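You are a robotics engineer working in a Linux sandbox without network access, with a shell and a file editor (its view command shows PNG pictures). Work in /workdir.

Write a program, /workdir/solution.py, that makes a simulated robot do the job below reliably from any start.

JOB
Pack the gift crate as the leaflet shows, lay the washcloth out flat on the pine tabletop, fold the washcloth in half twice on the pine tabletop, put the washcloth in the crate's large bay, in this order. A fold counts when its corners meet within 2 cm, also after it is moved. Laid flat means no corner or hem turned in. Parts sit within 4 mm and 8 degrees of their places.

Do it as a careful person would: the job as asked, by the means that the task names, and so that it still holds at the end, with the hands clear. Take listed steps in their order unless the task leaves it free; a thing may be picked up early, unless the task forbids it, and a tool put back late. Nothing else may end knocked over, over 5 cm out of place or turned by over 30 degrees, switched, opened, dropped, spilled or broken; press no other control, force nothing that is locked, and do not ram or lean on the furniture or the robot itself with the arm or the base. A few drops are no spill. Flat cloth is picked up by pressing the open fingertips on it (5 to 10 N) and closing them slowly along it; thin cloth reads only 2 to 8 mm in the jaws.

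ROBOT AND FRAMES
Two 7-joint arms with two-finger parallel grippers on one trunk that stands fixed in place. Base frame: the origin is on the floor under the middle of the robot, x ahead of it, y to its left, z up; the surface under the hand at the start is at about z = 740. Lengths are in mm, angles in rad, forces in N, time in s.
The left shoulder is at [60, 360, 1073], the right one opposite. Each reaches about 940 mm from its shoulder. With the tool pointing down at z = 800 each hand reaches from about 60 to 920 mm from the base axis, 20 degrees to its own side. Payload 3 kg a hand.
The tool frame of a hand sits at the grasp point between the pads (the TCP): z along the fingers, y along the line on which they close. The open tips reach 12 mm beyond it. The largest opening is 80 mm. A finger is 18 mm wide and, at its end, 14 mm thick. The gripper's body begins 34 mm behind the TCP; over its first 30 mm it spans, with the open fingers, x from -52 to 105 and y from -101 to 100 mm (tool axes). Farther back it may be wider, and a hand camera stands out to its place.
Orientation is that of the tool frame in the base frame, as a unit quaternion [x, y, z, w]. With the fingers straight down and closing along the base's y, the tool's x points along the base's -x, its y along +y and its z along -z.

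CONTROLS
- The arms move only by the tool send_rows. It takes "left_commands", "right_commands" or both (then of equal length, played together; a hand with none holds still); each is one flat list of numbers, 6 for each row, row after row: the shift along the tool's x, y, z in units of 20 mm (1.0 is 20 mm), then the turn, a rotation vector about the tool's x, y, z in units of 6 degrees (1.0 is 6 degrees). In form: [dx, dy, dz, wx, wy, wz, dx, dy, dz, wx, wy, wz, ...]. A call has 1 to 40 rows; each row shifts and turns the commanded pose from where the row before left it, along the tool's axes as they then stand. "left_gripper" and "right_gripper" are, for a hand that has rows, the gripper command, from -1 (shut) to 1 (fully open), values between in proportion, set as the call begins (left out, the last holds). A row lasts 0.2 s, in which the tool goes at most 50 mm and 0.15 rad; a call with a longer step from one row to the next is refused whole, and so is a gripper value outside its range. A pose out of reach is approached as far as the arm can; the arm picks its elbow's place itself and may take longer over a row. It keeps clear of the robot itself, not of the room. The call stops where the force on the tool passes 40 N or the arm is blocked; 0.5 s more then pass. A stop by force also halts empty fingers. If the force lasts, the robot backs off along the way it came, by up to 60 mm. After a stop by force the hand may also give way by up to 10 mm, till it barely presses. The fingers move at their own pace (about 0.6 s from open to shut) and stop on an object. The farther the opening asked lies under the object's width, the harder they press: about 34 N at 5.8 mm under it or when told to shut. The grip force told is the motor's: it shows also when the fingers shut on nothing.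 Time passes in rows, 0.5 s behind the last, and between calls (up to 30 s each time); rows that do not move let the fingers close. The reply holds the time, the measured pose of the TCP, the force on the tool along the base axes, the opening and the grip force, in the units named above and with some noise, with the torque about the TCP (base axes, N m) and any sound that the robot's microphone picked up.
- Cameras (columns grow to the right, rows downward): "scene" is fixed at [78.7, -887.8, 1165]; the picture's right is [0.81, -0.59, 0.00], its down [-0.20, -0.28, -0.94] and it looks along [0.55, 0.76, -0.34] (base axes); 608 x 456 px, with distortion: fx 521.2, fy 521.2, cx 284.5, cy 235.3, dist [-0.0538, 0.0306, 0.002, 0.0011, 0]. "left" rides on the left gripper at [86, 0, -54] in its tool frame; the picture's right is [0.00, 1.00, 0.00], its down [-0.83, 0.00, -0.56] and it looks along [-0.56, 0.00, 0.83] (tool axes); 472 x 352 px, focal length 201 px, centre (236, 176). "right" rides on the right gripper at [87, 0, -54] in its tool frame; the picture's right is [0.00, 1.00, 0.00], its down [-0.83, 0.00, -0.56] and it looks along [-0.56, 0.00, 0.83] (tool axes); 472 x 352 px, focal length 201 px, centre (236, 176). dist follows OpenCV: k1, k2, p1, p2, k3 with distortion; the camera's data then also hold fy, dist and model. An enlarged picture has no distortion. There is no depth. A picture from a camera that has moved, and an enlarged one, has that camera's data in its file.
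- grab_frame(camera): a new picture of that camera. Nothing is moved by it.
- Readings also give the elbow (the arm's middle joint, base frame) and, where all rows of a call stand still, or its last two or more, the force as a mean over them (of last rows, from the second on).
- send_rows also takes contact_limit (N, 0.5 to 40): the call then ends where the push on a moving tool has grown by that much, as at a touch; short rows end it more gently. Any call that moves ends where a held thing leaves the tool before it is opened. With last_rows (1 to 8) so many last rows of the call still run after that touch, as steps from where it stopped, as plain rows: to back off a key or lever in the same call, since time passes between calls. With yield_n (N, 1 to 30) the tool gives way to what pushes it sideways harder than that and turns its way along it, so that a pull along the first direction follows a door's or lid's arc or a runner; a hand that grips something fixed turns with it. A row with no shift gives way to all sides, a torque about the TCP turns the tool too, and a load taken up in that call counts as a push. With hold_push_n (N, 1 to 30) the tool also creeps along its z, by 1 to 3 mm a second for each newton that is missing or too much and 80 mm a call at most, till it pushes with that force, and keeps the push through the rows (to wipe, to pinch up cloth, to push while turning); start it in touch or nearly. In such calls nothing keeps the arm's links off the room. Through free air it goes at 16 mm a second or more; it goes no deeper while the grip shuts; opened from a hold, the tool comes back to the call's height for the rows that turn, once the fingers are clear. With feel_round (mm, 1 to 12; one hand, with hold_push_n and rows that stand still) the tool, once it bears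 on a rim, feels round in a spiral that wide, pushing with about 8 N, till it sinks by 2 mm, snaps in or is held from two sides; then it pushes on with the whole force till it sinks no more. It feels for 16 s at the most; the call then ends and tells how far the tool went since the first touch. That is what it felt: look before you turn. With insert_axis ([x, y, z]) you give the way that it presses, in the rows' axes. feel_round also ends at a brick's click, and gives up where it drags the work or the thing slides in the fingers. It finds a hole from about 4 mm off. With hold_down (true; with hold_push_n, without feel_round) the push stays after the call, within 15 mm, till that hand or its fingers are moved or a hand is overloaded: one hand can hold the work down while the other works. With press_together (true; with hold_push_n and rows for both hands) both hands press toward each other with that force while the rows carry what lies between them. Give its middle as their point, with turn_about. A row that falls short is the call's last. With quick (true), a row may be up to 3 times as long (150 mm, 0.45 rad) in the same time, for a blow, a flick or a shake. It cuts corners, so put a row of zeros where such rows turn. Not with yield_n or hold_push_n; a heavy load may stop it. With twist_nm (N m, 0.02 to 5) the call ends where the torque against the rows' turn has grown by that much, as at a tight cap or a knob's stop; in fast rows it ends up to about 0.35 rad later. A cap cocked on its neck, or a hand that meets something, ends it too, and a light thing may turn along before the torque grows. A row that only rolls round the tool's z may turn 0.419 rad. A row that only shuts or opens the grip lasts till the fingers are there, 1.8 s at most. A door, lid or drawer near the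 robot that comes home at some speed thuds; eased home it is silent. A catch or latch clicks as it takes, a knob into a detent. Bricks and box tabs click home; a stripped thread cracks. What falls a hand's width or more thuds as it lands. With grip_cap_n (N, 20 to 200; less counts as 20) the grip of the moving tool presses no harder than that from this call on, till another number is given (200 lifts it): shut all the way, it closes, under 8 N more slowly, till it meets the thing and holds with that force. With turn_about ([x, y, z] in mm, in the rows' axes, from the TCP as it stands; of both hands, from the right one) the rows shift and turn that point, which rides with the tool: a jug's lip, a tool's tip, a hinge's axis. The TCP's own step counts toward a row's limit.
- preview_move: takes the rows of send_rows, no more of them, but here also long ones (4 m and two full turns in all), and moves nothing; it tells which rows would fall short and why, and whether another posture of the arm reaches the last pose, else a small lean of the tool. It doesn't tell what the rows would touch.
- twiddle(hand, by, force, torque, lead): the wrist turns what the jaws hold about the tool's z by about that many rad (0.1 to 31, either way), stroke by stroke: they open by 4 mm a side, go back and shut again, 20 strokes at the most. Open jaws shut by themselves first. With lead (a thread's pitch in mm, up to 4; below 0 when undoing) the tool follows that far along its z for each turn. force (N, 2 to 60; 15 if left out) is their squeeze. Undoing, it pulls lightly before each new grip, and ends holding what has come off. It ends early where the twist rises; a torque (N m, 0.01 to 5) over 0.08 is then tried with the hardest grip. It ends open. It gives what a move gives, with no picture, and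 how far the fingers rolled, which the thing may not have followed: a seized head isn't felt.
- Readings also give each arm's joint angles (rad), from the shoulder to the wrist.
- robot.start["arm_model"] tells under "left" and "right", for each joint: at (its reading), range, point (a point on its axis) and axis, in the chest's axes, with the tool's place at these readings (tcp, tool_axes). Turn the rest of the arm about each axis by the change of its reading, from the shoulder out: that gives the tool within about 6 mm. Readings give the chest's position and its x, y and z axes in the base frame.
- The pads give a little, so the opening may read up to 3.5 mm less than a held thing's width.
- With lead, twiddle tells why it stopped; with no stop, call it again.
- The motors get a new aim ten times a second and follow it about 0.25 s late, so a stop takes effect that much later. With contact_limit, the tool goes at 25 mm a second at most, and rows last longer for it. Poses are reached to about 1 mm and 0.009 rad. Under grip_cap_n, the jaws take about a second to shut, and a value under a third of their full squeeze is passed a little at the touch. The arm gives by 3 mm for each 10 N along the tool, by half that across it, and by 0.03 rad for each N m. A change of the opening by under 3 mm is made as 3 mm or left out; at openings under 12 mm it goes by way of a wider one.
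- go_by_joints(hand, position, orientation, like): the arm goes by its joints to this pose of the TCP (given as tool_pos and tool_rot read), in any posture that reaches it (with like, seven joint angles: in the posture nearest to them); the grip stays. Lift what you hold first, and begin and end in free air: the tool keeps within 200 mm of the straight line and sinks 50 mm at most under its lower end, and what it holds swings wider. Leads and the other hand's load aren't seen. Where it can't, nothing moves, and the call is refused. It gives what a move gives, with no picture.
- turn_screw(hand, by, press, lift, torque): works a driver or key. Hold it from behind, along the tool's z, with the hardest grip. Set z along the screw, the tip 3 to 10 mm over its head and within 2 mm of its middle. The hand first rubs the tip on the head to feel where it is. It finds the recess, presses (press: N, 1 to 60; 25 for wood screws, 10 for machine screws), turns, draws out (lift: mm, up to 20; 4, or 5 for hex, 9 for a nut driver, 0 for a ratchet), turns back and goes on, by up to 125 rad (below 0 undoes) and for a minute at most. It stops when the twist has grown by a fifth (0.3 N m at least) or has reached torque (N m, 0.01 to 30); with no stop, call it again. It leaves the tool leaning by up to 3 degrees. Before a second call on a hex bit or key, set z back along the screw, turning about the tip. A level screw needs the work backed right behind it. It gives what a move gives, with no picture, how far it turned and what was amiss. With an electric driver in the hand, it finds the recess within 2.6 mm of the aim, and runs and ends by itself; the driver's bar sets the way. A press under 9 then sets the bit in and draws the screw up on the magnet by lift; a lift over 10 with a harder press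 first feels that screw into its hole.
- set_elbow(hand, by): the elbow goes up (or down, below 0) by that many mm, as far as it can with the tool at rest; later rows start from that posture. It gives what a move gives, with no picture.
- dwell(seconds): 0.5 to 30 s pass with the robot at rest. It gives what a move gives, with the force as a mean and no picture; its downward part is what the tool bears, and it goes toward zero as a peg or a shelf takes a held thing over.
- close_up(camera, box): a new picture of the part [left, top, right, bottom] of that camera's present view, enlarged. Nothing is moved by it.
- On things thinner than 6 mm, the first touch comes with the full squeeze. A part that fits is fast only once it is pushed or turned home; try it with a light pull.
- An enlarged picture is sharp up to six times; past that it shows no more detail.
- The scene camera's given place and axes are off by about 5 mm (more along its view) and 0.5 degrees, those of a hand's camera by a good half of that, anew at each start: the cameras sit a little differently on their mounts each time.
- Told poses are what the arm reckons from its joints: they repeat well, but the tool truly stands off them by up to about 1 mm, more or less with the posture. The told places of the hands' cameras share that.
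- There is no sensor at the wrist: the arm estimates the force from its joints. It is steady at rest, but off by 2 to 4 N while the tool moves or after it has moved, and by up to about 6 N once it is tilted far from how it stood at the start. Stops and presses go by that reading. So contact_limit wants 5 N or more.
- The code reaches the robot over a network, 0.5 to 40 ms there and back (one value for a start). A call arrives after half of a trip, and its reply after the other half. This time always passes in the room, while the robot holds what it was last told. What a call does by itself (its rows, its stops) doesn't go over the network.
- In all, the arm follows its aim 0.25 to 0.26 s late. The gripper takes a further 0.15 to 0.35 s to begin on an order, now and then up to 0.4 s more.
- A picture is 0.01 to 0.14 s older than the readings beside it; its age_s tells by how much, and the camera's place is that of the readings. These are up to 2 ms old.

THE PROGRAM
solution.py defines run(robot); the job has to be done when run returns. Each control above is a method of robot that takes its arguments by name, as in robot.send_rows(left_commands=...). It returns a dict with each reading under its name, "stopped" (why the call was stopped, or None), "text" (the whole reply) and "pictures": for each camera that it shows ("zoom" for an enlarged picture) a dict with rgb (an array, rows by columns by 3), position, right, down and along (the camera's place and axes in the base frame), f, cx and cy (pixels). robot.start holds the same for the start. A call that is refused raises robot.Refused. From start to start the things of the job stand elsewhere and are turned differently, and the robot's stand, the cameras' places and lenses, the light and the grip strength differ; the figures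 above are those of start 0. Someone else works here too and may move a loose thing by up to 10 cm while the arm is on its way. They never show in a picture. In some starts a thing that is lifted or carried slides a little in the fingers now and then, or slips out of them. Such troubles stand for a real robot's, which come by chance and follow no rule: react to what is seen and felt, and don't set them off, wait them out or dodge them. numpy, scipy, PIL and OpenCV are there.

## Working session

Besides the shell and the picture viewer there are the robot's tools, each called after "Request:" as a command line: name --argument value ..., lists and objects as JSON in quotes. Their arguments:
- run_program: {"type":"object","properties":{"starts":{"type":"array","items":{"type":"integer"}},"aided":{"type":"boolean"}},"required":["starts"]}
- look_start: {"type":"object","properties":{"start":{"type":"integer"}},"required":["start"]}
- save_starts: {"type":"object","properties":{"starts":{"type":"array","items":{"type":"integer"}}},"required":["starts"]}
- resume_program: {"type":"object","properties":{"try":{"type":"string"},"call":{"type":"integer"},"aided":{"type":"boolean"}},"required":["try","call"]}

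Start 0 reads:
time: 0.0
left_tool_pos: [571.7, 113.3, 1029.7]
left_tool_rot: [-0.001, 1.0, 0.001, -0.001]
left_wrist_force: [0.0, 0.0, 0.0]
left_torque: [0.0, 0.0, 0.0]
left_finger_gap: 80.1
left_finger_force: 0.1
left_joint angles: [0.37, 0.103, 0.082, 2.049, -0.01, 0.991, 0.457]
left_elbow: [164.1, 312.0, 1379.0]
right_tool_pos: [511.2, -339.5, 1091.0]
right_tool_rot: [0.0, 1.0, 0.0, 0.001]
right_wrist_force: [0.0, 0.0, 0.0]
right_torque: [0.0, 0.0, 0.0]
right_finger_gap: 80.1
right_finger_force: 0.1
right_joint angles: [0.042, -0.305, 0.003, 2.349, 0.002, 1.096, 0.045]
right_elbow: [44.0, -360.0, 1398.9]
chest position: [0.0, 0.0, 1073.0]
chest axes: [[1.0, 0.0004, 0.0], [-0.0004, 1.0, 0.0], [0.0, 0.0, 1.0]]
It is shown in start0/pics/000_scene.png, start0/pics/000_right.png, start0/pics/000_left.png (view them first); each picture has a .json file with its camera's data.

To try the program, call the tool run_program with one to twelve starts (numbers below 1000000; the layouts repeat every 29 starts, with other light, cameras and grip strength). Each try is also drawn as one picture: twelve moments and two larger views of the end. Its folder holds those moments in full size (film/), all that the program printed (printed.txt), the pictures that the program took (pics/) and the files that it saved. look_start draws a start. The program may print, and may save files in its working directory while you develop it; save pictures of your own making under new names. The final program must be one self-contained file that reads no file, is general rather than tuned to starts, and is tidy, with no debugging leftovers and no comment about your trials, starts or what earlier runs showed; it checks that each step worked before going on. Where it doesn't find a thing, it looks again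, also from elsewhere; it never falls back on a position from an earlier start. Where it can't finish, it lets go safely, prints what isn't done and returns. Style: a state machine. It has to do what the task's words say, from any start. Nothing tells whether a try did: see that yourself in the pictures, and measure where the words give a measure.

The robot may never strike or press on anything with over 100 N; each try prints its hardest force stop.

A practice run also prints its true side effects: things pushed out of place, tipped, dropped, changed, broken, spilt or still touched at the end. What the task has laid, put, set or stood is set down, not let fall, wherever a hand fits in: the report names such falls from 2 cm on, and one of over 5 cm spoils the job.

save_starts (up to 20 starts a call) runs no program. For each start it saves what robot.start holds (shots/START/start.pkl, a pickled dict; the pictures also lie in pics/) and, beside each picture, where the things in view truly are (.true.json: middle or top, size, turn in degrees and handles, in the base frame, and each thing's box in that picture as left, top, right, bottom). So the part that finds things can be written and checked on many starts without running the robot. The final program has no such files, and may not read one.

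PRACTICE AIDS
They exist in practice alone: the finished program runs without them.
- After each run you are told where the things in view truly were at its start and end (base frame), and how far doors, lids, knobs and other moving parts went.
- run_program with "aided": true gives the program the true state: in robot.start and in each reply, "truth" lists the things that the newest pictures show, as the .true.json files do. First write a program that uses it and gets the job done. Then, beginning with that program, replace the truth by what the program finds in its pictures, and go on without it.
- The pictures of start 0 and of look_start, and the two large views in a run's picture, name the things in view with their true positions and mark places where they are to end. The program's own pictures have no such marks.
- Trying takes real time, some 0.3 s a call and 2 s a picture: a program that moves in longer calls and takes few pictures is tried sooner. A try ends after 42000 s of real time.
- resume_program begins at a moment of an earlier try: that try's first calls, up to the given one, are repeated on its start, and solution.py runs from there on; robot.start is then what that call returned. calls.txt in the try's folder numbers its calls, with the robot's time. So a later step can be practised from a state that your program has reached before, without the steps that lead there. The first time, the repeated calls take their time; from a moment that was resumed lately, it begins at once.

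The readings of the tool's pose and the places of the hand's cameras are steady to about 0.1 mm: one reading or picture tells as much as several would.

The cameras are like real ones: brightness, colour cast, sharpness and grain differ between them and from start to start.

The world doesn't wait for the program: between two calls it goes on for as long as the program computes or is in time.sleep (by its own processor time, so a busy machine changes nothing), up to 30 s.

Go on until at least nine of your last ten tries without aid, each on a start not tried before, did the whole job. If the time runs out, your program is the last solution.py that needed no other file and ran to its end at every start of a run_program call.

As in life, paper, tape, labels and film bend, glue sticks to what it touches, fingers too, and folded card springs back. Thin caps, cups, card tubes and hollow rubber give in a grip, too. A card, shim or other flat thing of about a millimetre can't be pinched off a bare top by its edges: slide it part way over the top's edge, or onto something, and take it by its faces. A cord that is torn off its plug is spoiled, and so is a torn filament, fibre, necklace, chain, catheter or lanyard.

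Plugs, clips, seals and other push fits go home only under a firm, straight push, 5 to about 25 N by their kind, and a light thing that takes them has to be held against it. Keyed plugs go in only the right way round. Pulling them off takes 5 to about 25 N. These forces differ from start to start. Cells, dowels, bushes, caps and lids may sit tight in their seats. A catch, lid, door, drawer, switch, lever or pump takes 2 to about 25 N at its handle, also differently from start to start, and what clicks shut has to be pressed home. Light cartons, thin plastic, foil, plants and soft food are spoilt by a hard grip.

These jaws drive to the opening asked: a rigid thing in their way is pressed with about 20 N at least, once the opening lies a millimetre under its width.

```bash
cd /workdir; ls -laR . | head -50; cat start0/pics/*.json; nproc; free -g; python3 -c "import cv2, scipy, numpy; print(cv2.__version__, scipy.__version__, numpy.__version__)"; python3 --version
```

```text
.:
total 16
drwxr-xr-x  4 agent agent 4096 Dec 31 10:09 .
drwxr-xr-x 22 root  root  4096 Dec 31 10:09 ..
drwxr-xr-x  2 agent agent 4096 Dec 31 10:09 pics
drwxr-xr-x  3 agent agent 4096 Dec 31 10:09 start0

./pics:
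total 8
drwxr-xr-x 2 agent agent 4096 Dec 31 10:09 .
drwxr-xr-x 4 agent agent 4096 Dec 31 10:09 ..

./start0:
total 12
drwxr-xr-x 3 agent agent 4096 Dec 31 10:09 .
drwxr-xr-x 4 agent agent 4096 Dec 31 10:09 ..
drwxr-xr-x 2 agent agent 4096 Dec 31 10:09 pics

./start0/pics:
total 904
drwxr-xr-x 2 agent agent   4096 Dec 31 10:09 .
drwxr-xr-x 3 agent agent   4096 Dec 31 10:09 ..
-rw-r--r-- 1 agent agent    194 Jan  1  1970 000_left.json
-rw-r--r-- 1 agent agent 258154 Jan  1  1970 000_left.png
-rw-r--r-- 1 agent agent    194 Jan  1  1970 000_right.json
-rw-r--r-- 1 agent agent 253531 Jan  1  1970 000_right.png
-rw-r--r-- 1 agent agent    273 Jan  1  1970 000_scene.json
-rw-r--r-- 1 agent agent 387528 Jan  1  1970 000_scene.png
{"position": [485.5, 113.9, 1084.0], "right": [-0.0005, 1.0, 0.0033], "down": [0.8278, -0.0015, 0.5611], "along": [0.5611, 0.0029, -0.8278], "f": 200.9, "cx": 236.0, "cy": 176.0, "age_s": 0.029}{"position": [423.6, -339.8, 1145.1], "right": [0.0005, 1.0, 0.0022], "down": [0.8258, -0.0017, 0.5639], "along": [0.5639, 0.0016, -0.8258], "f": 200.9, "cx": 236.0, "cy": 176.0, "age_s": 0.041}{"position": [78.7, -887.8, 1165.0], "right": [0.8106, -0.5856, 0.0], "down": [-0.1988, -0.2751, -0.9406], "along": [0.5508, 0.7625, -0.3394], "f": 521.2, "cx": 284.5, "cy": 235.3, "fy": 521.2, "dist": [-0.0538, 0.0306, 0.002, 0.0011, 0], "model": "radial", "age_s": 0.039}2
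               total        used        free      shared  buff/cache   available
Mem:               3           0           3           0           0           3
Swap:              0           0           0
4.12.0 1.16.1 2.3.5
Python 3.13.15
```

View /workdir/start0/pics/000_scene.png

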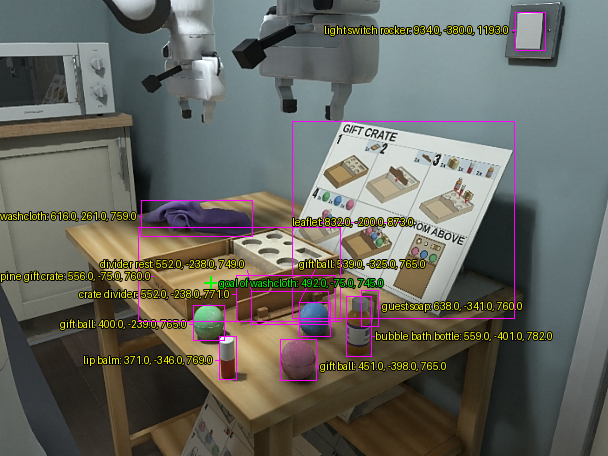

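View /workdir/start0/pics/000_right.png

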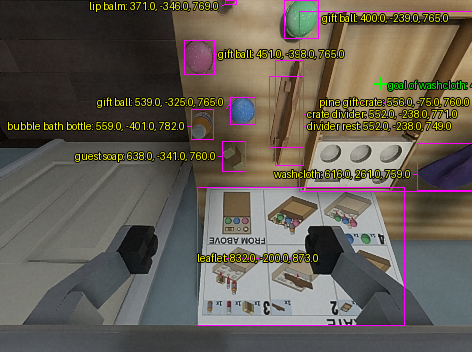

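View /workdir/start0/pics/000_left.png

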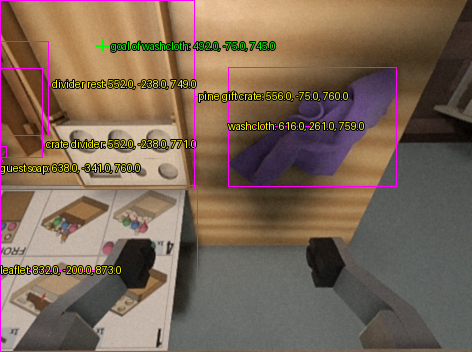

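Request:
save_starts --starts '[0,1,2,3,4,5,6,7,8,9,10,11,12,13,14,15,16,17,18,19]'

```text
shots/0: start.pkl, pics/000_scene.true.json, pics/000_right.true.json, pics/000_left.true.json
shots/1: start.pkl, pics/000_scene.true.json, pics/000_right.true.json, pics/000_left.true.json
shots/2: start.pkl, pics/000_scene.true.json, pics/000_right.true.json, pics/000_left.true.json
shots/3: start.pkl, pics/000_scene.true.json, pics/000_right.true.json, pics/000_left.true.json
shots/4: start.pkl, pics/000_scene.true.json, pics/000_right.true.json, pics/000_left.true.json
shots/5: start.pkl, pics/000_scene.true.json, pics/000_right.true.json, pics/000_left.true.json
shots/6: start.pkl, pics/000_scene.true.json, pics/000_right.true.json, pics/000_left.true.json
shots/7: start.pkl, pics/000_scene.true.json, pics/000_right.true.json, pics/000_left.true.json
shots/8: start.pkl, pics/000_scene.true.json, pics/000_right.true.json, pics/000_left.true.json
shots/9: start.pkl, pics/000_scene.true.json, pics/000_right.true.json, pics/000_left.true.json
shots/10: start.pkl, pics/000_scene.true.json, pics/000_right.true.json, pics/000_left.true.json
shots/11: start.pkl, pics/000_scene.true.json, pics/000_right.true.json, pics/000_left.true.json
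shots/12: start.pkl, pics/000_scene.true.json, pics/000_right.true.json, pics/000_left.true.json
shots/13: start.pkl, pics/000_scene.true.json, pics/000_right.true.json, pics/000_left.true.json
shots/14: start.pkl, pics/000_scene.true.json, pics/000_right.true.json, pics/000_left.true.json
shots/15: start.pkl, pics/000_scene.true.json, pics/000_right.true.json, pics/000_left.true.json
shots/16: start.pkl, pics/000_scene.true.json, pics/000_right.true.json, pics/000_left.true.json
shots/17: start.pkl, pics/000_scene.true.json, pics/000_right.true.json, pics/000_left.true.json
shots/18: start.pkl, pics/000_scene.true.json, pics/000_right.true.json, pics/000_left.true.json
shots/19: start.pkl, pics/000_scene.true.json, pics/000_right.true.json, pics/000_left.true.json
```

Request:
save_starts --starts '[20,21,22,23,24,25,26,27,28]'

```text
shots/20: start.pkl, pics/000_scene.true.json, pics/000_right.true.json, pics/000_left.true.json
shots/21: start.pkl, pics/000_scene.true.json, pics/000_right.true.json, pics/000_left.true.json
shots/22: start.pkl, pics/000_scene.true.json, pics/000_right.true.json, pics/000_left.true.json
shots/23: start.pkl, pics/000_scene.true.json, pics/000_right.true.json, pics/000_left.true.json
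shots/24: start.pkl, pics/000_scene.true.json, pics/000_right.true.json, pics/000_left.true.json
shots/25: start.pkl, pics/000_scene.true.json, pics/000_right.true.json, pics/000_left.true.json
shots/26: start.pkl, pics/000_scene.true.json, pics/000_right.true.json, pics/000_left.true.json
shots/27: start.pkl, pics/000_scene.true.json, pics/000_right.true.json, pics/000_left.true.json
shots/28: start.pkl, pics/000_scene.true.json, pics/000_right.true.json, pics/000_left.true.json
```

```bash
cd /workdir; ls shots/0/pics; cat shots/0/pics/000_scene.true.json; echo; python3 -c "
import pickle
d=pickle.load(open('shots/0/start.pkl','rb'))
for k,v in d.items():
    if k=='pictures':
        for c,p in v.items():
            print(c,{kk:(vv if kk!='rgb' else vv.shape) for kk,vv in p.items()})
    else: print(k,repr(v))
"
```

```text
000_left.json
000_left.png
000_left.true.json
000_right.json
000_right.png
000_right.true.json
000_scene.json
000_scene.png
000_scene.true.json
{"time_s": 0.0, "things": [{"name": "crate divider", "centre": [552.0, -238.0, 771.0], "size": [194.0, 5.0, 52.0], "yaw": -4.0, "tilt": 0, "foot_top_z": [745.0, 797.0], "box": [236, 275, 335, 321]}, {"name": "bubble bath bottle", "centre": [559.0, -401.0, 782.0], "size": [34.0, 34.0, 84.0], "yaw": -49.0, "tilt": 0, "foot_top_z": [740.0, 824.0], "box": [346, 296, 371, 356]}, {"name": "lip balm", "centre": [371.0, -346.0, 769.0], "size": [20.0, 20.0, 58.0], "yaw": 141.0, "tilt": 0, "foot_top_z": [740.0, 798.0], "box": [219, 336, 236, 379]}, {"name": "guest soap", "centre": [638.0, -341.0, 760.0], "size": [56.0, 24.0, 40.0], "yaw": -145.0, "tilt": 0, "foot_top_z": [740.0, 780.0], "box": [361, 290, 378, 326]}, {"name": "gift ball", "centre": [451.0, -398.0, 765.0], "size": [48.0, 46.0, 51.0], "yaw": 143.0, "tilt":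 0, "foot_top_z": [740.0, 791.0], "box": [280, 339, 316, 380]}, {"name": "gift ball", "centre": [539.0, -325.0, 765.0], "size": [48.0, 46.0, 51.0], "yaw": 0.0, "tilt": 0, "foot_top_z": [740.0, 791.0], "box": [299, 302, 330, 336]}, {"name": "gift ball", "centre": [400.0, -239.0, 765.0], "size": [48.0, 46.0, 51.0], "yaw": -77.0, "tilt": 0, "foot_top_z": [740.0, 791.0], "box": [193, 305, 224, 340]}, {"name": "washcloth", "centre": [616.0, 261.0, 759.0], "corners": [[522.0, 350.0, 744.0], [688.0, 100.0, 743.0], [717.0, 140.0, 759.0], [591.0, 371.0, 743.0]], "top_z": 798.0, "own_corners": [[591.0, 371.0, 743.0], [555.0, 265.0, 743.0], [688.0, 100.0, 743.0], [717.0, 313.0, 744.0]], "lies_open": 0.35, "box": [141, 200, 252, 236]}, {"name": "pine tabletop", "top": [648.0, -10.0, 740.0], "size": [850.0, 590.0], "yaw": -90.0}, {"name": "crate's large bay", "top": [492.0, -75.0, 745.0], "size": [194.0, 185.0], "yaw": -90.0}, {"name": "pine gift crate", "centre": [556.0, -75.0, 760.0], "size": [208.0, 328.0, 40.0], "yaw": -90.0, "tilt": 0, "foot_top_z": [740.0, 780.0], "box": [138, 227, 340, 321]}, {"name": "divider rest", "centre": [552.0, -238.0, 749.0], "size": [40.0, 140.0, 19.0], "yaw": -94.0, "tilt": 0, "foot_top_z": [740.0, 759.0], "box": [251, 291, 328, 324]}, {"name": "leaflet", "centre": [832.0, -200.0, 873.0], "size": [420.0, 193.0, 265.0], "yaw": -90.0, "tilt": 0, "foot_top_z": [740.0, 1005.0], "box": [292, 121, 514, 318]}, {"name": "light switch rocker", "centre": [934.0, -380.0, 1193.0], "handles": [[935.0, -380.0, 1173.0]], "moves": "turns", "axis": [0.0, -1.0, 0.0], "pivot": [935.0, -380.0, 1193.0], "now": 7.0, "shut_open": [-7.0, 7.0], "box": [515, 12, 545, 50]}]}
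stopped None
text 'time: 0.0\nleft_tool_pos: [571.7, 113.3, 1029.7]\nleft_tool_rot: [-0.001, 1.0, 0.001, -0.001]\nleft_wrist_force: [0.0, 0.0, 0.0]\nleft_torque: [0.0, 0.0, 0.0]\nleft_finger_gap: 80.1\nleft_finger_force: 0.1\nleft_joint angles: [0.37, 0.103, 0.082, 2.049, -0.01, 0.991, 0.457]\nleft_elbow: [164.1, 312.0, 1379.0]\nright_tool_pos: [511.2, -339.5, 1091.0]\nright_tool_rot: [0.0, 1.0, 0.0, 0.001]\nright_wrist_force: [0.0, 0.0, 0.0]\nright_torque: [0.0, 0.0, 0.0]\nright_finger_gap: 80.1\nright_finger_force: 0.1\nright_joint angles: [0.042, -0.305, 0.003, 2.349, 0.002, 1.096, 0.045]\nright_elbow: [44.0, -360.0, 1398.9]\nchest position: [0.0, 0.0, 1073.0]\nchest axes: [[1.0, 0.0004, 0.0], [-0.0004, 1.0, 0.0], [0.0, 0.0, 1.0]]'
time 0.0
left_tool_pos [571.7, 113.3, 1029.7]
left_tool_rot [-0.001, 1.0, 0.001, -0.001]
left_wrist_force [0.0, 0.0, 0.0]
left_torque [0.0, 0.0, 0.0]
left_finger_gap 80.1
left_finger_force 0.1
left_joint angles [0.37, 0.103, 0.082, 2.049, -0.01, 0.991, 0.457]
left_elbow [164.1, 312.0, 1379.0]
right_tool_pos [511.2, -339.5, 1091.0]
right_tool_rot [0.0, 1.0, 0.0, 0.001]
right_wrist_force [0.0, 0.0, 0.0]
right_torque [0.0, 0.0, 0.0]
right_finger_gap 80.1
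right_finger_force 0.1
right_joint angles [0.042, -0.305, 0.003, 2.349, 0.002, 1.096, 0.045]
right_elbow [44.0, -360.0, 1398.9]
chest position [0.0, 0.0, 1073.0]
chest axes [[1.0, 0.0004, 0.0], [-0.0004, 1.0, 0.0], [0.0, 0.0, 1.0]]
scene {'position': array([  78.7, -887.8, 1165. ]), 'right': array([ 0.8106, -0.5856,  0.    ]), 'down': array([-0.1988, -0.2751, -0.9406]), 'along': array([ 0.5508,  0.7625, -0.3394]), 'f': 521.2, 'cx': 284.5, 'cy': 235.3, 'fy': 521.2, 'dist': array([-0.0538,  0.0306,  0.002 ,  0.0011,  0.    ]), 'model': 'radial', 'age_s': 0.039, 'rgb': (456, 608, 3)}
right {'position': array([ 423.6, -339.8, 1145.1]), 'right': array([5.0e-04, 1.0e+00, 2.2e-03]), 'down': array([ 0.8258, -0.0017,  0.5639]), 'along': array([ 0.5639,  0.0016, -0.8258]), 'f': 200.9, 'cx': 236.0, 'cy': 176.0, 'age_s': 0.041, 'rgb': (352, 472, 3)}
left {'position': array([ 485.5,  113.9, 1084. ]), 'right': array([-5.0e-04,  1.0e+00,  3.3e-03]), 'down': array([ 0.8278, -0.0015,  0.5611]), 'along': array([ 0.5611,  0.0029, -0.8278]), 'f': 200.9, 'cx': 236.0, 'cy': 176.0, 'age_s': 0.029, 'rgb': (352, 472, 3)}
arm_model {'left': {'at': [0.36931, 0.10315, 0.08255, 2.04937, -0.01047, 0.9917, 0.45763], 'range': [[-2.86234, 2.86234], [-1.72788, 1.72788], [-2.86234, 2.86234], [0.10472, 3.03687], [-2.86234, 2.86234], [-0.57596, 3.12414], [-3.64774, 2.07694]], 'point': [[60.0, 360.0, 0.0], [60.0, 360.0, 0.0], [90.4, 348.2, 314.3], [164.2, 312.4, 305.8], [493.2, 151.6, 163.9], [493.2, 151.6, 163.9], [572.0, 112.9, 56.7]], 'axis': [[0.0, 0.0, -1.0], [0.3609, 0.9326, 0.0], [-0.0961, 0.0372, -0.9947], [0.4361, 0.8999, -0.0085], [-0.75, 0.3687, 0.5491], [0.4413, 0.8974, 0.0003], [0.0018, -0.0012, 1.0]], 'slides': [False, False, False, False, False, False, False], 'tcp': [571.8, 113.0, -43.3], 'tool_axes':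 [[-1.0, -0.0006, 0.0018], [-0.0006, 1.0, 0.0012], [-0.0018, 0.0012, -1.0]]}, 'right': {'at': [0.04206, -0.30543, 0.00297, 2.34869, 0.00105, 1.09659, 0.04468], 'range': [[-2.86234, 2.86234], [-1.72788, 1.72788], [-2.86234, 2.86234], [0.10472, 3.03687], [-2.86234, 2.86234], [-0.57596, 3.12414], [-3.64774, 2.07694]], 'point': [[60.0, -360.0, 0.0], [60.0, -360.0, 0.0], [-34.9, -364.0, 301.4], [43.7, -360.4, 326.2], [422.8, -343.5, 224.9], [422.8, -343.5, 224.9], [510.9, -339.6, 118.0]], 'axis': [[0.0, 0.0, 1.0], [-0.042, 0.9991, 0.0], [-0.3005, -0.0126, 0.9537], [-0.0449, 0.999, -0.0009], [0.8896, 0.0396, -0.4551], [-0.0444, 0.999, 0.0], [0.0018, 0.0001, -1.0]], 'slides': [False, False, False, False, False, False, False], 'tcp': [511.0, -339.6, 18.0], 'tool_axes': [[-1.0, 0.0003, -0.0018], [0.0002, 1.0, 0.0001], [0.0018, 0.0001, -1.0]]}}
```

```bash
cd /workdir; mkdir -p tmp; cat > mont.py <<'E'
import cv2, numpy as np, sys
def mont(ims, cols, scale=1.0, labels=None):
    ims=[cv2.imread(i) if isinstance(i,str) else i for i in ims]
    ims=[cv2.resize(i,None,fx=scale,fy=scale,interpolation=cv2.INTER_AREA if scale<1 else cv2.INTER_CUBIC) if scale!=1 else i.copy() for i in ims]
    h=max(i.shape[0] for i in ims); w=max(i.shape[1] for i in ims)
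    rows=(len(ims)+cols-1)//cols
    o=np.zeros((rows*h,cols*w,3),np.uint8)
    for k,i in enumerate(ims):
        if i.ndim==2: i=cv2.cvtColor(i,cv2.COLOR_GRAY2BGR)
        if labels: cv2.putText(i,str(labels[k]),(4,16),0,0.55,(0,255,255),2)
        o[k//cols*h:k//cols*h+i.shape[0],k%cols*w:k%cols*w+i.shape[1]]=i
    return o
if __name__=='__main__':
    out,cols,scale=sys.argv[1],int(sys.argv[2]),float(sys.argv[3])
    fs=sys.argv[4:]
    cv2.imwrite(out,mont(fs,cols,scale,[f.replace('/pics','').replace('.png','')[-24:] for f in fs]))
E
python3 mont.py tmp/a.png 3 1 shots/{1,2,3,4,5,6,7,8,9}/pics/000_scene.png
```

```text
(no output)
```

View /workdir/tmp/a.png

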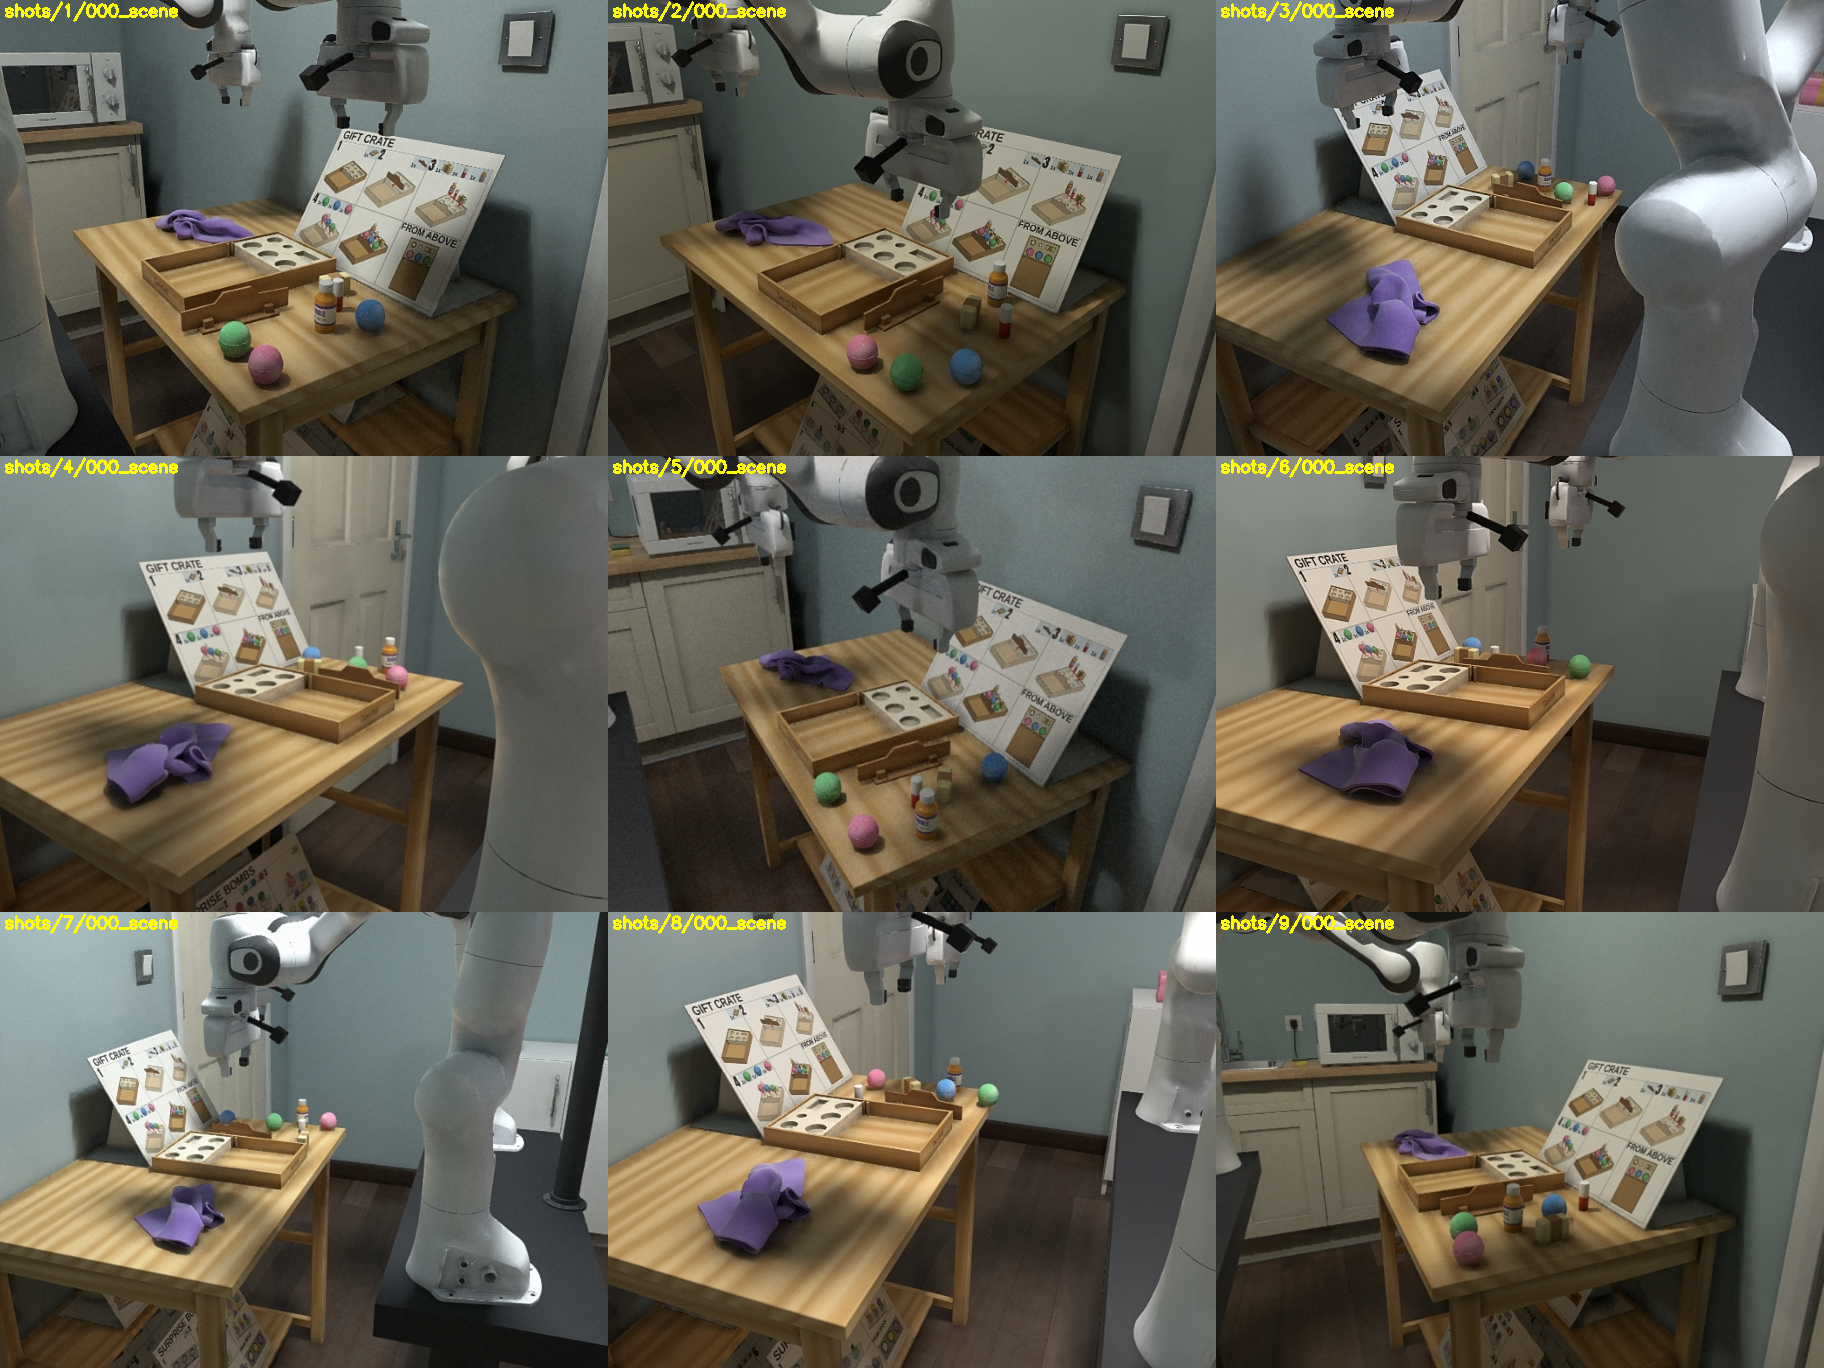

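```bash
cd /workdir; cat > tr.py <<'E'
import json,pickle,numpy as np
def truth(s):
    out=[]
    for c in ('scene','left','right'):
        for t in json.load(open(f'shots/{s}/pics/000_{c}.true.json'))['things']:
            k=(t['name'],tuple(t.get('centre',t.get('top'))))
            if not any((o['name'],tuple(o.get('centre',o.get('top'))))==k for o in out): out.append(t)
    return out
if __name__=='__main__':
  for names in (["pine tabletop","pine gift crate","leaflet","crate divider"],["bubble bath bottle","lip balm","guest soap","gift ball"]):
    print(names)
    for s in range(29):
        T=truth(s)
        print(s,' | '.join(','.join(str(int(v)) for v in t.get('centre',t.get('top'))[:3 if n=='pine tabletop' else 2])+(' y%d'%t['yaw'] if n not in('gift ball','lip balm') else '') for n in names for t in T if t['name']==n))
  for s in range(29):
    t=[t for t in truth(s) if t['name']=='washcloth'][0]
    d=pickle.load(open(f'shots/{s}/start.pkl','rb'))
    print(s,np.int32(t['centre']),np.int32(t['own_corners']).tolist(),t['top_z'],t['lies_open'],np.int32(d['left_tool_pos']),np.int32(d['right_tool_pos']),np.int32(d['pictures']['scene']['position']))
  print(set((t['name'],tuple(t.get('size',[]))) for s in range(29) for t in truth(s)))
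E
python3 tr.py
```

```text
['pine tabletop', 'pine gift crate', 'leaflet', 'crate divider']
0 648,-10,740 y-90 | 556,-75 y-90 | 832,-200 y-90 | 552,-238 y-4
1 598,-60,740 y-90 | 506,-125 y-90 | 782,-250 y-90 | 414,-280 y-5
2 748,40,740 y-90 | 656,-25 y-90 | 932,-150 y-90 | 647,-170 y1
3 648,-10,740 y-90 | 556,-75 y-90 | 832,-200 y-90 | 529,-230 y-7
4 698,-10,740 y-90 | 606,-75 y-90 | 553,-228 y-1
5 698,90,740 y-90 | 606,25 y-90 | 882,-100 y-90 | 604,-137 y-4
6 698,-10,740 y-90 | 606,-75 y-90 | 589,-225 y2
7 698,90,740 y-90 | 606,25 y-90 | 882,-100 y-90 | 646,-138 y-11
8 748,40,740 y-90 | 656,-25 y-90 | 932,-150 y-90 | 578,-180 y-9
9 748,40,740 y-90 | 656,-25 y-90 | 622,-170 y0
10 698,40,740 y-90 | 606,-25 y-90 | 882,-150 y-90 | 581,-177 y-2
11 698,40,740 y-90 | 606,-25 y-90 | 621,-168 y0
12 648,-10,740 y-90 | 556,-75 y-90 | 832,-200 y-90 | 568,-225 y-1
13 748,-10,740 y-90 | 656,-75 y-90 | 709,-216 y1
14 798,40,740 y-90 | 693,-186 y0
15 798,140,740 y-90 | 706,75 y-90 | 982,-50 y-90 | 701,-72 y-6
16 698,-10,740 y-90 | 606,-75 y-90 | 882,-200 y-90 | 623,-223 y1
17 748,90,740 y-90 | 656,25 y-90 | 648,-135 y0
18 648,-10,740 y-90 | 556,-75 y-90 | 550,-233 y3
19 648,-60,740 y-90 | 556,-125 y-90 | 832,-250 y-90 | 555,-279 y2
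20 748,-60,740 y-90 | 656,-125 y-90 | 663,-287 y-6
21 798,40,740 y-90 | 706,-25 y-90 | 698,-174 y3
22 698,-10,740 y-90 | 606,-75 y-90 | 882,-200 y-90 | 609,-232 y0
23 748,90,740 y-90 | 656,25 y-90 | 644,-129 y10
24 748,-10,740 y-90 | 656,-75 y-90 | 720,-229 y-5
25 798,140,740 y-90 | 706,75 y-90 | 707,-83 y7
26 706,-75 y-90 | 693,-230 y-13
27 648,-60,740 y-90 | 556,-125 y-90 | 832,-250 y-90 | 502,-273 y4
28 798,-10,740 y-90 | 706,-75 y-90 | 661,-220 y-5
['bubble bath bottle', 'lip balm', 'guest soap', 'gift ball']
0 559,-401 y-49 | 371,-346 | 638,-341 y-145 | 451,-398 | 539,-325 | 400,-239
1 516,-386 y3 | 576,-344 | 610,-295 y-12 | 362,-450 | 578,-425 | 360,-369
2 792,-260 y146 | 718,-333 | 709,-268 y25 | 494,-235 | 583,-364 | 509,-315
3 531,-342 y-22 | 394,-315 | 633,-303 y-127 | 382,-388 | 607,-390 | 460,-297
4 568,-406 y153 | 635,-381 | 701,-270 y30 | 498,-303 | 741,-337 | 604,-318
5 545,-300 y22 | 567,-235 | 626,-233 y-128 | 450,-268 | 732,-239 | 444,-142
6 566,-404 y-175 | 635,-278 | 719,-306 y-4 | 554,-333 | 734,-370 | 448,-305
7 522,-307 y178 | 492,-204 | 470,-142 y-84 | 444,-311 | 731,-242 | 592,-257
8 554,-353 y-114 | 723,-159 | 643,-286 y142 | 741,-301 | 554,-284 | 453,-285
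9 630,-267 y-10 | 794,-243 | 676,-326 y4 | 519,-344 | 717,-262 | 535,-274
10 695,-345 y84 | 737,-166 | 575,-342 y121 | 487,-269 | 619,-262 | 435,-188
11 548,-231 y125 | 632,-339 | 562,-342 y-136 | 673,-269 | 414,-214 | 491,-298
12 624,-306 y64 | 700,-259 | 643,-392 y-131 | 394,-367 | 505,-313 | 410,-291
13 548,-234 y6 | 466,-395 | 538,-307 y-90 | 523,-393 | 758,-309 | 475,-242
14 716,-275 y66 | 571,-158 | 849,-340 y101 | 638,-289 | 827,-249 | 559,-255
15 739,-204 y50 | 652,-136 | 831,-220 y45 | 540,-236 | 660,-220 | 823,-139
16 657,-386 y-54 | 713,-326 | 631,-312 y-115 | 450,-240 | 543,-363 | 462,-327
17 492,-121 y166 | 469,-241 | 775,-225 y-158 | 534,-292 | 688,-262 | 579,-207
18 541,-388 y-124 | 548,-289 | 626,-349 y-175 | 404,-381 | 648,-421 | 402,-274
19 670,-378 y-34 | 590,-462 | 591,-394 y-118 | 406,-326 | 513,-360 | 427,-423
20 560,-464 y-176 | 799,-423 | 756,-442 y94 | 496,-437 | 693,-361 | 592,-367
21 743,-251 y89 | 683,-351 | 749,-327 y-20 | 586,-357 | 542,-185 | 642,-277
22 554,-366 y-140 | 573,-306 | 718,-371 y-65 | 463,-392 | 443,-217 | 479,-301
23 773,-298 y-147 | 771,-243 | 671,-296 y-154 | 548,-236 | 698,-227 | 497,-137
24 694,-306 y-41 | 762,-344 | 545,-245 y24 | 510,-401 | 616,-321 | 532,-318
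25 780,-170 y39 | 724,-251 | 528,-244 y-17 | 632,-190 | 714,-165 | 522,-101
26 626,-370 y-130 | 653,-311 | 742,-395 y-30 | 536,-235 | 832,-374 | 730,-314
27 611,-360 y179 | 704,-447 | 661,-307 y17 | 462,-361 | 394,-448 | 496,-441
28 666,-289 y-84 | 579,-289 | 732,-376 y-146 | 508,-377 | 822,-290 | 629,-348
0 [616 261 759] [[591, 371, 743], [555, 265, 743], [688, 100, 743], [717, 313, 744]] 798.0 0.35 [ 571  113 1029] [ 511 -339 1091] [  78 -887 1165]
1 [561 172 758] [[558, 283, 743], [501, 186, 743], [591, 1, 743], [675, 207, 744]] 793.0 0.37 [ 663  162 1061] [ 567 -395 1068] [  37 -966 1167]
2 [645 304 759] [[634, 399, 743], [580, 305, 743], [721, 145, 743], [745, 359, 746]] 796.0 0.37 [ 584  290 1090] [ 596 -244  985] [  68 -777 1257]
3 [537 279 758] [[522, 375, 743], [474, 275, 743], [621, 121, 743], [629, 342, 744]] 793.0 0.37 [ 674  124 1030] [ 485 -355 1079] [  30  845 1283]
4 [600 254 759] [[618, 344, 743], [537, 273, 743], [628, 81, 743], [710, 279, 744]] 794.0 0.37 [ 571  122 1060] [ 331 -680  988] [  25  737 1097]
5 [586 372 759] [[573, 469, 744], [524, 377, 743], [639, 209, 743], [686, 432, 747]] 794.0 0.36 [ 493  223 1070] [ 586 -213 1043] [ 200 -800 1316]
6 [592 240 759] [[576, 330, 743], [529, 234, 743], [681, 88, 743], [685, 300, 743]] 794.0 0.36 [514 158 989] [ 486 -333 1025] [ 146  868 1096]
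7 [574 333 759] [[591, 427, 743], [513, 348, 743], [600, 157, 743], [680, 362, 744]] 794.0 0.37 [ 513  202 1038] [ 625 -202 1066] [  47 1314 1311]
8 [683 290 759] [[698, 384, 743], [621, 304, 743], [711, 113, 743], [789, 320, 745]] 794.0 0.37 [ 488  207 1084] [ 571 -325 1023] [ 209  903 1212]
9 [608 291 759] [[622, 378, 743], [547, 304, 743], [641, 116, 743], [710, 320, 744]] 796.0 0.37 [ 642  273 1010] [ 560 -297 1057] [ 316 -932 1105]
10 [620 304 760] [[668, 399, 743], [573, 339, 743], [583, 138, 743], [733, 281, 744]] 803.0 0.36 [ 530  286 1009] [ 519 -205 1088] [ 205  981 1092]
11 [568 300 759] [[618, 395, 743], [520, 337, 743], [531, 135, 743], [684, 276, 744]] 800.0 0.35 [ 566  249 1044] [ 502 -255 1060] [ 122 -756 1297]
12 [515 276 759] [[533, 366, 743], [453, 290, 743], [540, 103, 743], [623, 309, 745]] 795.0 0.36 [608 129 992] [ 482 -301 1042] [  -36 -1187  1419]
13 [716 263 760] [[741, 347, 743], [656, 281, 744], [731, 89, 743], [823, 279, 743]] 797.0 0.36 [544 207 990] [ 524 -360 1079] [  29 -765 1274]
14 [726 301 759] [[738, 395, 743], [663, 314, 743], [757, 129, 743], [835, 338, 744]] 795.0 0.38 [ 537  257 1068] [ 363 -650 1042] [   79 -1381  1221]
15 [686 403 759] [[700, 491, 743], [626, 417, 743], [715, 228, 743], [791, 433, 744]] 795.0 0.37 [ 515  342 1026] [ 613 -224  984] [ 213 1052 1152]
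16 [574 224 759] [[586, 319, 743], [512, 237, 743], [606, 49, 743], [682, 254, 746]] 794.0 0.37 [ 556  158 1031] [ 550 -364 1053] [ 151 -907 1240]
17 [667 382 758] [[655, 479, 743], [603, 388, 743], [716, 218, 743], [766, 442, 745]] 794.0 0.37 [ 589  260 1092] [ 489 -154 1053] [ 206 -827 1109]
18 [590 250 759] [[563, 345, 743], [525, 239, 743], [696, 108, 743], [680, 326, 744]] 797.0 0.39 [ 601  187 1035] [ 434 -293 1073] [ -195 -1611  1283]
19 [569 198 759] [[593, 291, 743], [508, 222, 743], [576, 22, 743], [677, 213, 743]] 796.0 0.37 [ 482   48 1018] [ 529 -332 1023] [  94  873 1082]
20 [627 188 759] [[599, 282, 743], [563, 175, 743], [728, 41, 743], [714, 265, 744]] 798.0 0.38 [ 406   56 1094] [ 568 -372 1076] [ 140 -902 1304]
21 [645 293 761] [[677, 383, 743], [592, 316, 743], [641, 119, 747], [761, 308, 744]] 800.0 0.33 [ 644  203 1084] [ 516 -827 1010] [   18 -1475  1211]
22 [630 261 760] [[678, 351, 743], [576, 286, 743], [648, 91, 743], [744, 261, 743]] 804.0 0.36 [ 644  186 1048] [ 583 -290 1081] [  42 1229 1244]
23 [677 342 760] [[706, 434, 743], [620, 368, 743], [685, 169, 743], [787, 355, 744]] 798.0 0.34 [520 192 987] [ 526 -179 1037] [ 315 1004 1255]
24 [662 244 759] [[683, 337, 744], [599, 265, 743], [686, 71, 743], [771, 261, 743]] 795.0 0.37 [ 593  171 1058] [ 534 -333 1032] [ -23 1147 1323]
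25 [696 398 757] [[725, 491, 743], [634, 425, 743], [693, 222, 743], [820, 410, 743]] 792.0 0.41 [ 519  246 1090] [ 563 -178 1080] [ 260 1032 1095]
26 [724 243 759] [[770, 329, 743], [668, 266, 743], [742, 73, 743], [835, 242, 743]] 801.0 0.35 [515 178 994] [ 478 -284 1014] [ 207 -923 1148]
27 [566 202 758] [[545, 289, 743], [504, 195, 743], [666, 57, 743], [658, 274, 744]] 793.0 0.36 [ 479   72 1006] [ 584 -361 1047] [ 149 -938 1252]
28 [720 276 760] [[768, 373, 743], [675, 308, 744], [679, 112, 743], [832, 260, 743]] 803.0 0.35 [498 145 997] [ 562 -387 1016] [  76 -833 1237]
{('bubble bath bottle', (34.0, 34.0, 84.0)), ('divider rest', (40.0, 140.0, 19.0)), ('washcloth', ()), ("crate's large bay", (194.0, 185.0)), ('leaflet', (420.0, 193.0, 265.0)), ('pine tabletop', (850.0, 590.0)), ('pine gift crate', (208.0, 328.0, 40.0)), ('light switch rocker', ()), ('gift ball', (48.0, 46.0, 51.0)), ('lip balm', (20.0, 20.0, 58.0)), ('crate divider', (194.0, 5.0, 52.0)), ('guest soap', (56.0, 24.0, 40.0))}
```

```bash
cd /workdir; mkdir -p dev; cat > dev/base0.py <<'E'
import numpy as np, cv2, pickle, json, time
from scipy.spatial.transform import Rotation as Rot
DOWN=np.diag([-1.,1.,-1.])
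def rz(a): return Rot.from_euler('z',a,degrees=True).as_matrix()
def ry(a): return Rot.from_euler('y',a,degrees=True).as_matrix()
def rx(a): return Rot.from_euler('x',a,degrees=True).as_matrix()
class B:
    def __init__(s,robot):
        s.r=robot; s.last=robot.start; s.n=0
    def pose(s,h): return np.array(s.last[h+'_tool_pos']),Rot.from_quat(s.last[h+'_tool_rot']).as_matrix()
    def rows(s,h,wps):
        p,R=s.pose(h); out=[]
        for q,Q in wps:
            out.append(np.r_[R.T@(q-p)/20,np.degrees(Rot.from_matrix(R.T@Q).as_rotvec())/6]); p,R=q,Q
        return out
    def line(s,h,q,Q,n):
        p,R=s.pose(h); rv=Rot.from_matrix(R.T@Q).as_rotvec()
        return [(p+(q-p)*k/n,R@Rot.from_rotvec(rv*k/n).as_matrix()) for k in range(1,n+1)]
    def go(s,step=45,grip=None,hold=0,**kw):
        T={h:kw.pop(h) for h in('left','right') if h in kw}
        n=1
        for h,(q,Q) in T.items():
            p,R=s.pose(h)
            n=max(n,int(np.ceil(np.linalg.norm(np.array(q)-p)/step)),int(np.ceil(Rot.from_matrix(R.T@Q).magnitude()/0.14)))
        for h,(q,Q) in T.items():
            kw[h+'_commands']=[float(v) for r in s.rows(h,s.line(h,np.array(q,float),Q,n)) for v in r]+[0.]*6*hold
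            if grip is not None: kw[h+'_gripper']=grip
        s.last=s.r.send_rows(**kw)
        for h,(q,Q) in T.items():
            p,R=s.pose(h)
            print('go',h,np.round(q,1),'err',np.round(p-q,1),round(np.degrees(Rot.from_matrix(R.T@Q).magnitude()),2),'F',s.last[h+'_wrist_force'],'gap',s.last[h+'_finger_gap'],s.last[h+'_finger_force'],'t',s.last['time'],s.last['stopped'])
        return s.last
    def shot(s,cam,box=None,name=None):
        r=s.r.grab_frame(camera=cam) if box is None else s.r.close_up(camera=cam,box=box)
        p=r['pictures'][cam if box is None else 'zoom']
        s.n+=1
        pickle.dump(r,open('%s.pkl'%(name or 'p%03d'%s.n),'wb'))
        return r
E
cat dev/base0.py > solution.py; cat >> solution.py <<'E'
def run(robot):
    b=B(robot)
    print(json.dumps(robot.start.get('truth')))
    r=b.shot('scene',[290,115,520,320]); print(r['text']); print({k:v for k,v in r['pictures']['zoom'].items() if k!='rgb'},r['pictures']['zoom']['rgb'].shape, list(r.keys()))
    r=b.go(right=([640,-200,1000],ry(-20)@DOWN), left=([560,300,1080],DOWN)); print(r['text']); print(r.keys(), r['pictures'].keys())
    b.shot('right')
    r=b.shot('right',[90,60,380,280]);print({k:v for k,v in r['pictures']['zoom'].items() if k!='rgb'},r['pictures']['zoom']['rgb'].shape)
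    b.go(right=([620,-75,900],ry(20)@DOWN))
    b.shot('right'); b.shot('right',[110,60,360,250])
    b.go(right=([560,-330,950],ry(20)@DOWN))
    b.shot('right'); b.shot('right',[110,60,360,250])
    b.shot('scene',[220,260,390,370]); b.shot('scene',[130,190,350,320]); b.shot('left',[110,30,360,220])
E
```

```text
(no output)
```

Request:
run_program --starts '[0]' --aided true

```text
start 0: the program ran to its end; ended at 7 s after 13 calls; force stops 0; side effects: none; picture: runs/003_start0/film.png
truly, at the start (base frame, mm): crate divider middle [552.0, -238.0, 771.0], turned -4.0 degrees; bubble bath bottle middle [559.0, -401.0, 782.0], turned -49.0 degrees; lip balm middle [371.0, -346.0, 769.0], turned 141.0 degrees; guest soap middle [638.0, -341.0, 760.0], turned -145.0 degrees; gift ball middle [451.0, -398.0, 765.0], turned 143.0 degrees; gift ball middle [539.0, -325.0, 765.0], turned 0.0 degrees; gift ball middle [400.0, -239.0, 765.0], turned -77.0 degrees; washcloth middle [616.0, 261.0, 759.0], its own corners [[591.0, 371.0, 743.0], [555.0, 265.0, 743.0], [688.0, 100.0, 743.0], [717.0, 313.0, 744.0]], 35% lying open; pine tabletop top [648.0, -10.0, 740.0], turned -90.0 degrees; crate's large bay top [492.0, -75.0, 745.0], turned -90.0 degrees; pine gift crate middle [556.0, -75.0, 760.0], turned -90.0 degrees; divider rest middle [552.0, -238.0, 749.0], turned -94.0 degrees; leaflet middle [832.0, -200.0, 873.0], turned -90.0 degrees; light switch rocker middle [934.0, -380.0, 1193.0], turned to 7.0 degrees (shut -7.0, open 7.0)
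truly, at the end (base frame, mm): crate divider middle [552.0, -238.0, 771.0], turned -4.0 degrees; bubble bath bottle middle [559.0, -401.0, 782.0], turned -49.0 degrees; lip balm middle [371.0, -346.0, 769.0], turned 141.0 degrees; guest soap middle [638.0, -341.0, 760.0], turned -145.0 degrees; gift ball middle [451.0, -398.0, 765.0], turned 143.0 degrees; gift ball middle [539.0, -325.0, 765.0], turned 0.0 degrees; gift ball middle [400.0, -239.0, 765.0], turned -77.0 degrees; washcloth middle [616.0, 261.0, 759.0], its own corners [[591.0, 371.0, 743.0], [555.0, 265.0, 743.0], [688.0, 100.0, 743.0], [717.0, 313.0, 744.0]], 35% lying open; pine tabletop top [648.0, -10.0, 740.0], turned -90.0 degrees; crate's large bay top [492.0, -75.0, 745.0], turned -90.0 degrees; divider rest middle [552.0, -238.0, 749.0], turned -94.0 degrees; leaflet middle [832.0, -200.0, 873.0], turned -90.0 degrees; pine gift crate middle [556.0, -75.0, 760.0], turned -90.0 degrees; light switch rocker middle [934.0, -380.0, 1193.0], turned to 7.0 degrees (shut -7.0, open 7.0)
truly, parts that move: light switch rocker turns from -7 (shut) to 7 (open) degrees: 7 at the start, 7 to 7 on the way, 7 at the end
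0.0, 1173.0]], "moves": "turns", "axis": [0.0, -1.0, 0.0], "pivot": [935.0, -380.0, 1193.0], "now": 7.0, "shut_open": [-7.0, 7.0]}]
2.19 times; it has an f, cx and cy of its own
{'position': array([  78.7, -887.8, 1165. ]), 'right': array([ 0.8106, -0.5856,  0.    ]), 'down': array([-0.1988, -0.2751, -0.9406]), 'along': array([ 0.5508,  0.7625, -0.3394]), 'f': 1142.2, 'cx': 36.9, 'cy': 267.4, 'age_s': 0.022} (454, 608, 3) ['stopped', 'text', '2.19 times; it has an f, cx and cy of its own', 'truth', 'pictures']
go left [ 560  300 1080] err [ 0.5 -1.6 -0.4] 0.11 F [-1.5, 0.8, -1.6] gap 80.1 0.1 t 2.3 None
go right [ 640 -200 1000] err [ 0.2 -1.8  0.7] 0.41 F [-1.1, -0.5, 0.5] gap 80.1 0.0 t 2.3 None
time: 2.3
left_tool_pos: [560.5, 298.4, 1079.6]
left_tool_rot: [0.0, 1.0, 0.0, -0.001]
left_wrist_force: [-1.5, 0.8, -1.6]
left_torque: [-0.01, -0.44, 0.19]
left_finger_gap: 80.1
left_finger_force: 0.1
left_joint angles: [0.201, -0.134, -0.075, 2.201, -0.012, 1.077, 0.133]
left_elbow: [100.0, 357.8, 1397.1]
right_tool_pos: [640.2, -201.8, 1000.7]
right_tool_rot: [0.001, 0.985, 0.003, 0.172]
right_wrist_force: [-1.1, -0.5, 0.5]
right_torque: [-0.02, 0.1, 0.0]
right_finger_gap: 80.1
right_finger_force: 0.0
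right_joint angles: [0.129, 0.117, 0.141, 2.225, -0.229, 0.473, 0.457]
right_elbow: [176.2, -332.9, 1377.0]
left joints allow a turn about the tool's z of: [3.84, -1.92]
right joints allow a turn about the tool's z of: [1.571, -4.189]
chest position: [0.0, 0.1, 1073.0]
chest axes: [[1.0, 0.0001, 0.0], [-0.0001, 1.0, -0.0001], [0.0, 0.0001, 1.0]]
dict_keys(['stopped', 'text', 'time', 'left_tool_pos', 'left_tool_rot', 'left_wrist_force', 'left_torque', 'left_finger_gap', 'left_finger_force', 'left_joint angles', 'left_elbow', 'right_tool_pos', 'right_tool_rot', 'right_wrist_force', 'right_torque', 'right_finger_gap', 'right_finger_force', 'right_joint angles', 'right_elbow', "left joints allow a turn about the tool's z of", "right joints allow a turn about the tool's z of", 'chest position', 'chest axes', 'truth', 'pictures']) dict_keys([])
{'position': array([ 539.5, -201.8, 1022.4]), 'right': array([0.0028, 1.    , 0.0062]), 'down': array([ 0.5869, -0.0067,  0.8095]), 'along': array([ 0.8096,  0.0015, -0.5869]), 'f': 321.5, 'cx': 237.6, 'cy': 185.6, 'age_s': 0.037} (352, 472, 3)
go right [620 -75 900] err [ 0.7  0.8 -1.1] 0.41 F [-1.0, 0.7, 0.4] gap 80.1 0.0 t 4.6 None
go right [ 560 -330  950] err [ 0.3  1.5 -1. ] 0.27 F [-2.0, 1.3, 0.4] gap 80.1 0.1 t 7.1 None
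```

```bash
cd /workdir; ls -R runs/003_start0 | head -80; cat runs/003_start0/calls.txt | cut -c1-200; python3 mont.py tmp/a.png 3 1 runs/003_start0/pics/*.png
```

```text
runs/003_start0:
calls.txt
film
film.png
p001.pkl
p002.pkl
p003.pkl
p004.pkl
p005.pkl
p006.pkl
p007.pkl
p008.pkl
p009.pkl
p010.pkl
pics
printed.txt
solution.py

runs/003_start0/film:
00_0s.png
01_0s.png
02_0s.png
03_7s.png
04_7s.png
05_7s.png
06_7s.png
07_7s.png
08_7s.png
09_7s.png
10_7s.png
11_7s.png

runs/003_start0/pics:
000_left.json
000_left.png
000_right.json
000_right.png
000_scene.json
000_scene.png
001_zoom.json
001_zoom.png
003_right.json
003_right.png
004_zoom.json
004_zoom.png
006_right.json
006_right.png
007_zoom.json
007_zoom.png
010_right.json
010_right.png
011_zoom.json
011_zoom.png
012_zoom.json
012_zoom.png
013_zoom.json
013_zoom.png
014_zoom.json
014_zoom.png
1 0.1 s close_up
2 2.3 s send_rows
3 2.3 s grab_frame
4 2.3 s close_up
5 4.6 s send_rows
6 4.6 s grab_frame
7 4.6 s close_up
8 7.1 s send_rows
9 7.1 s grab_frame
10 7.1 s close_up
11 7.1 s close_up
12 7.1 s close_up
13 7.2 s close_up
```

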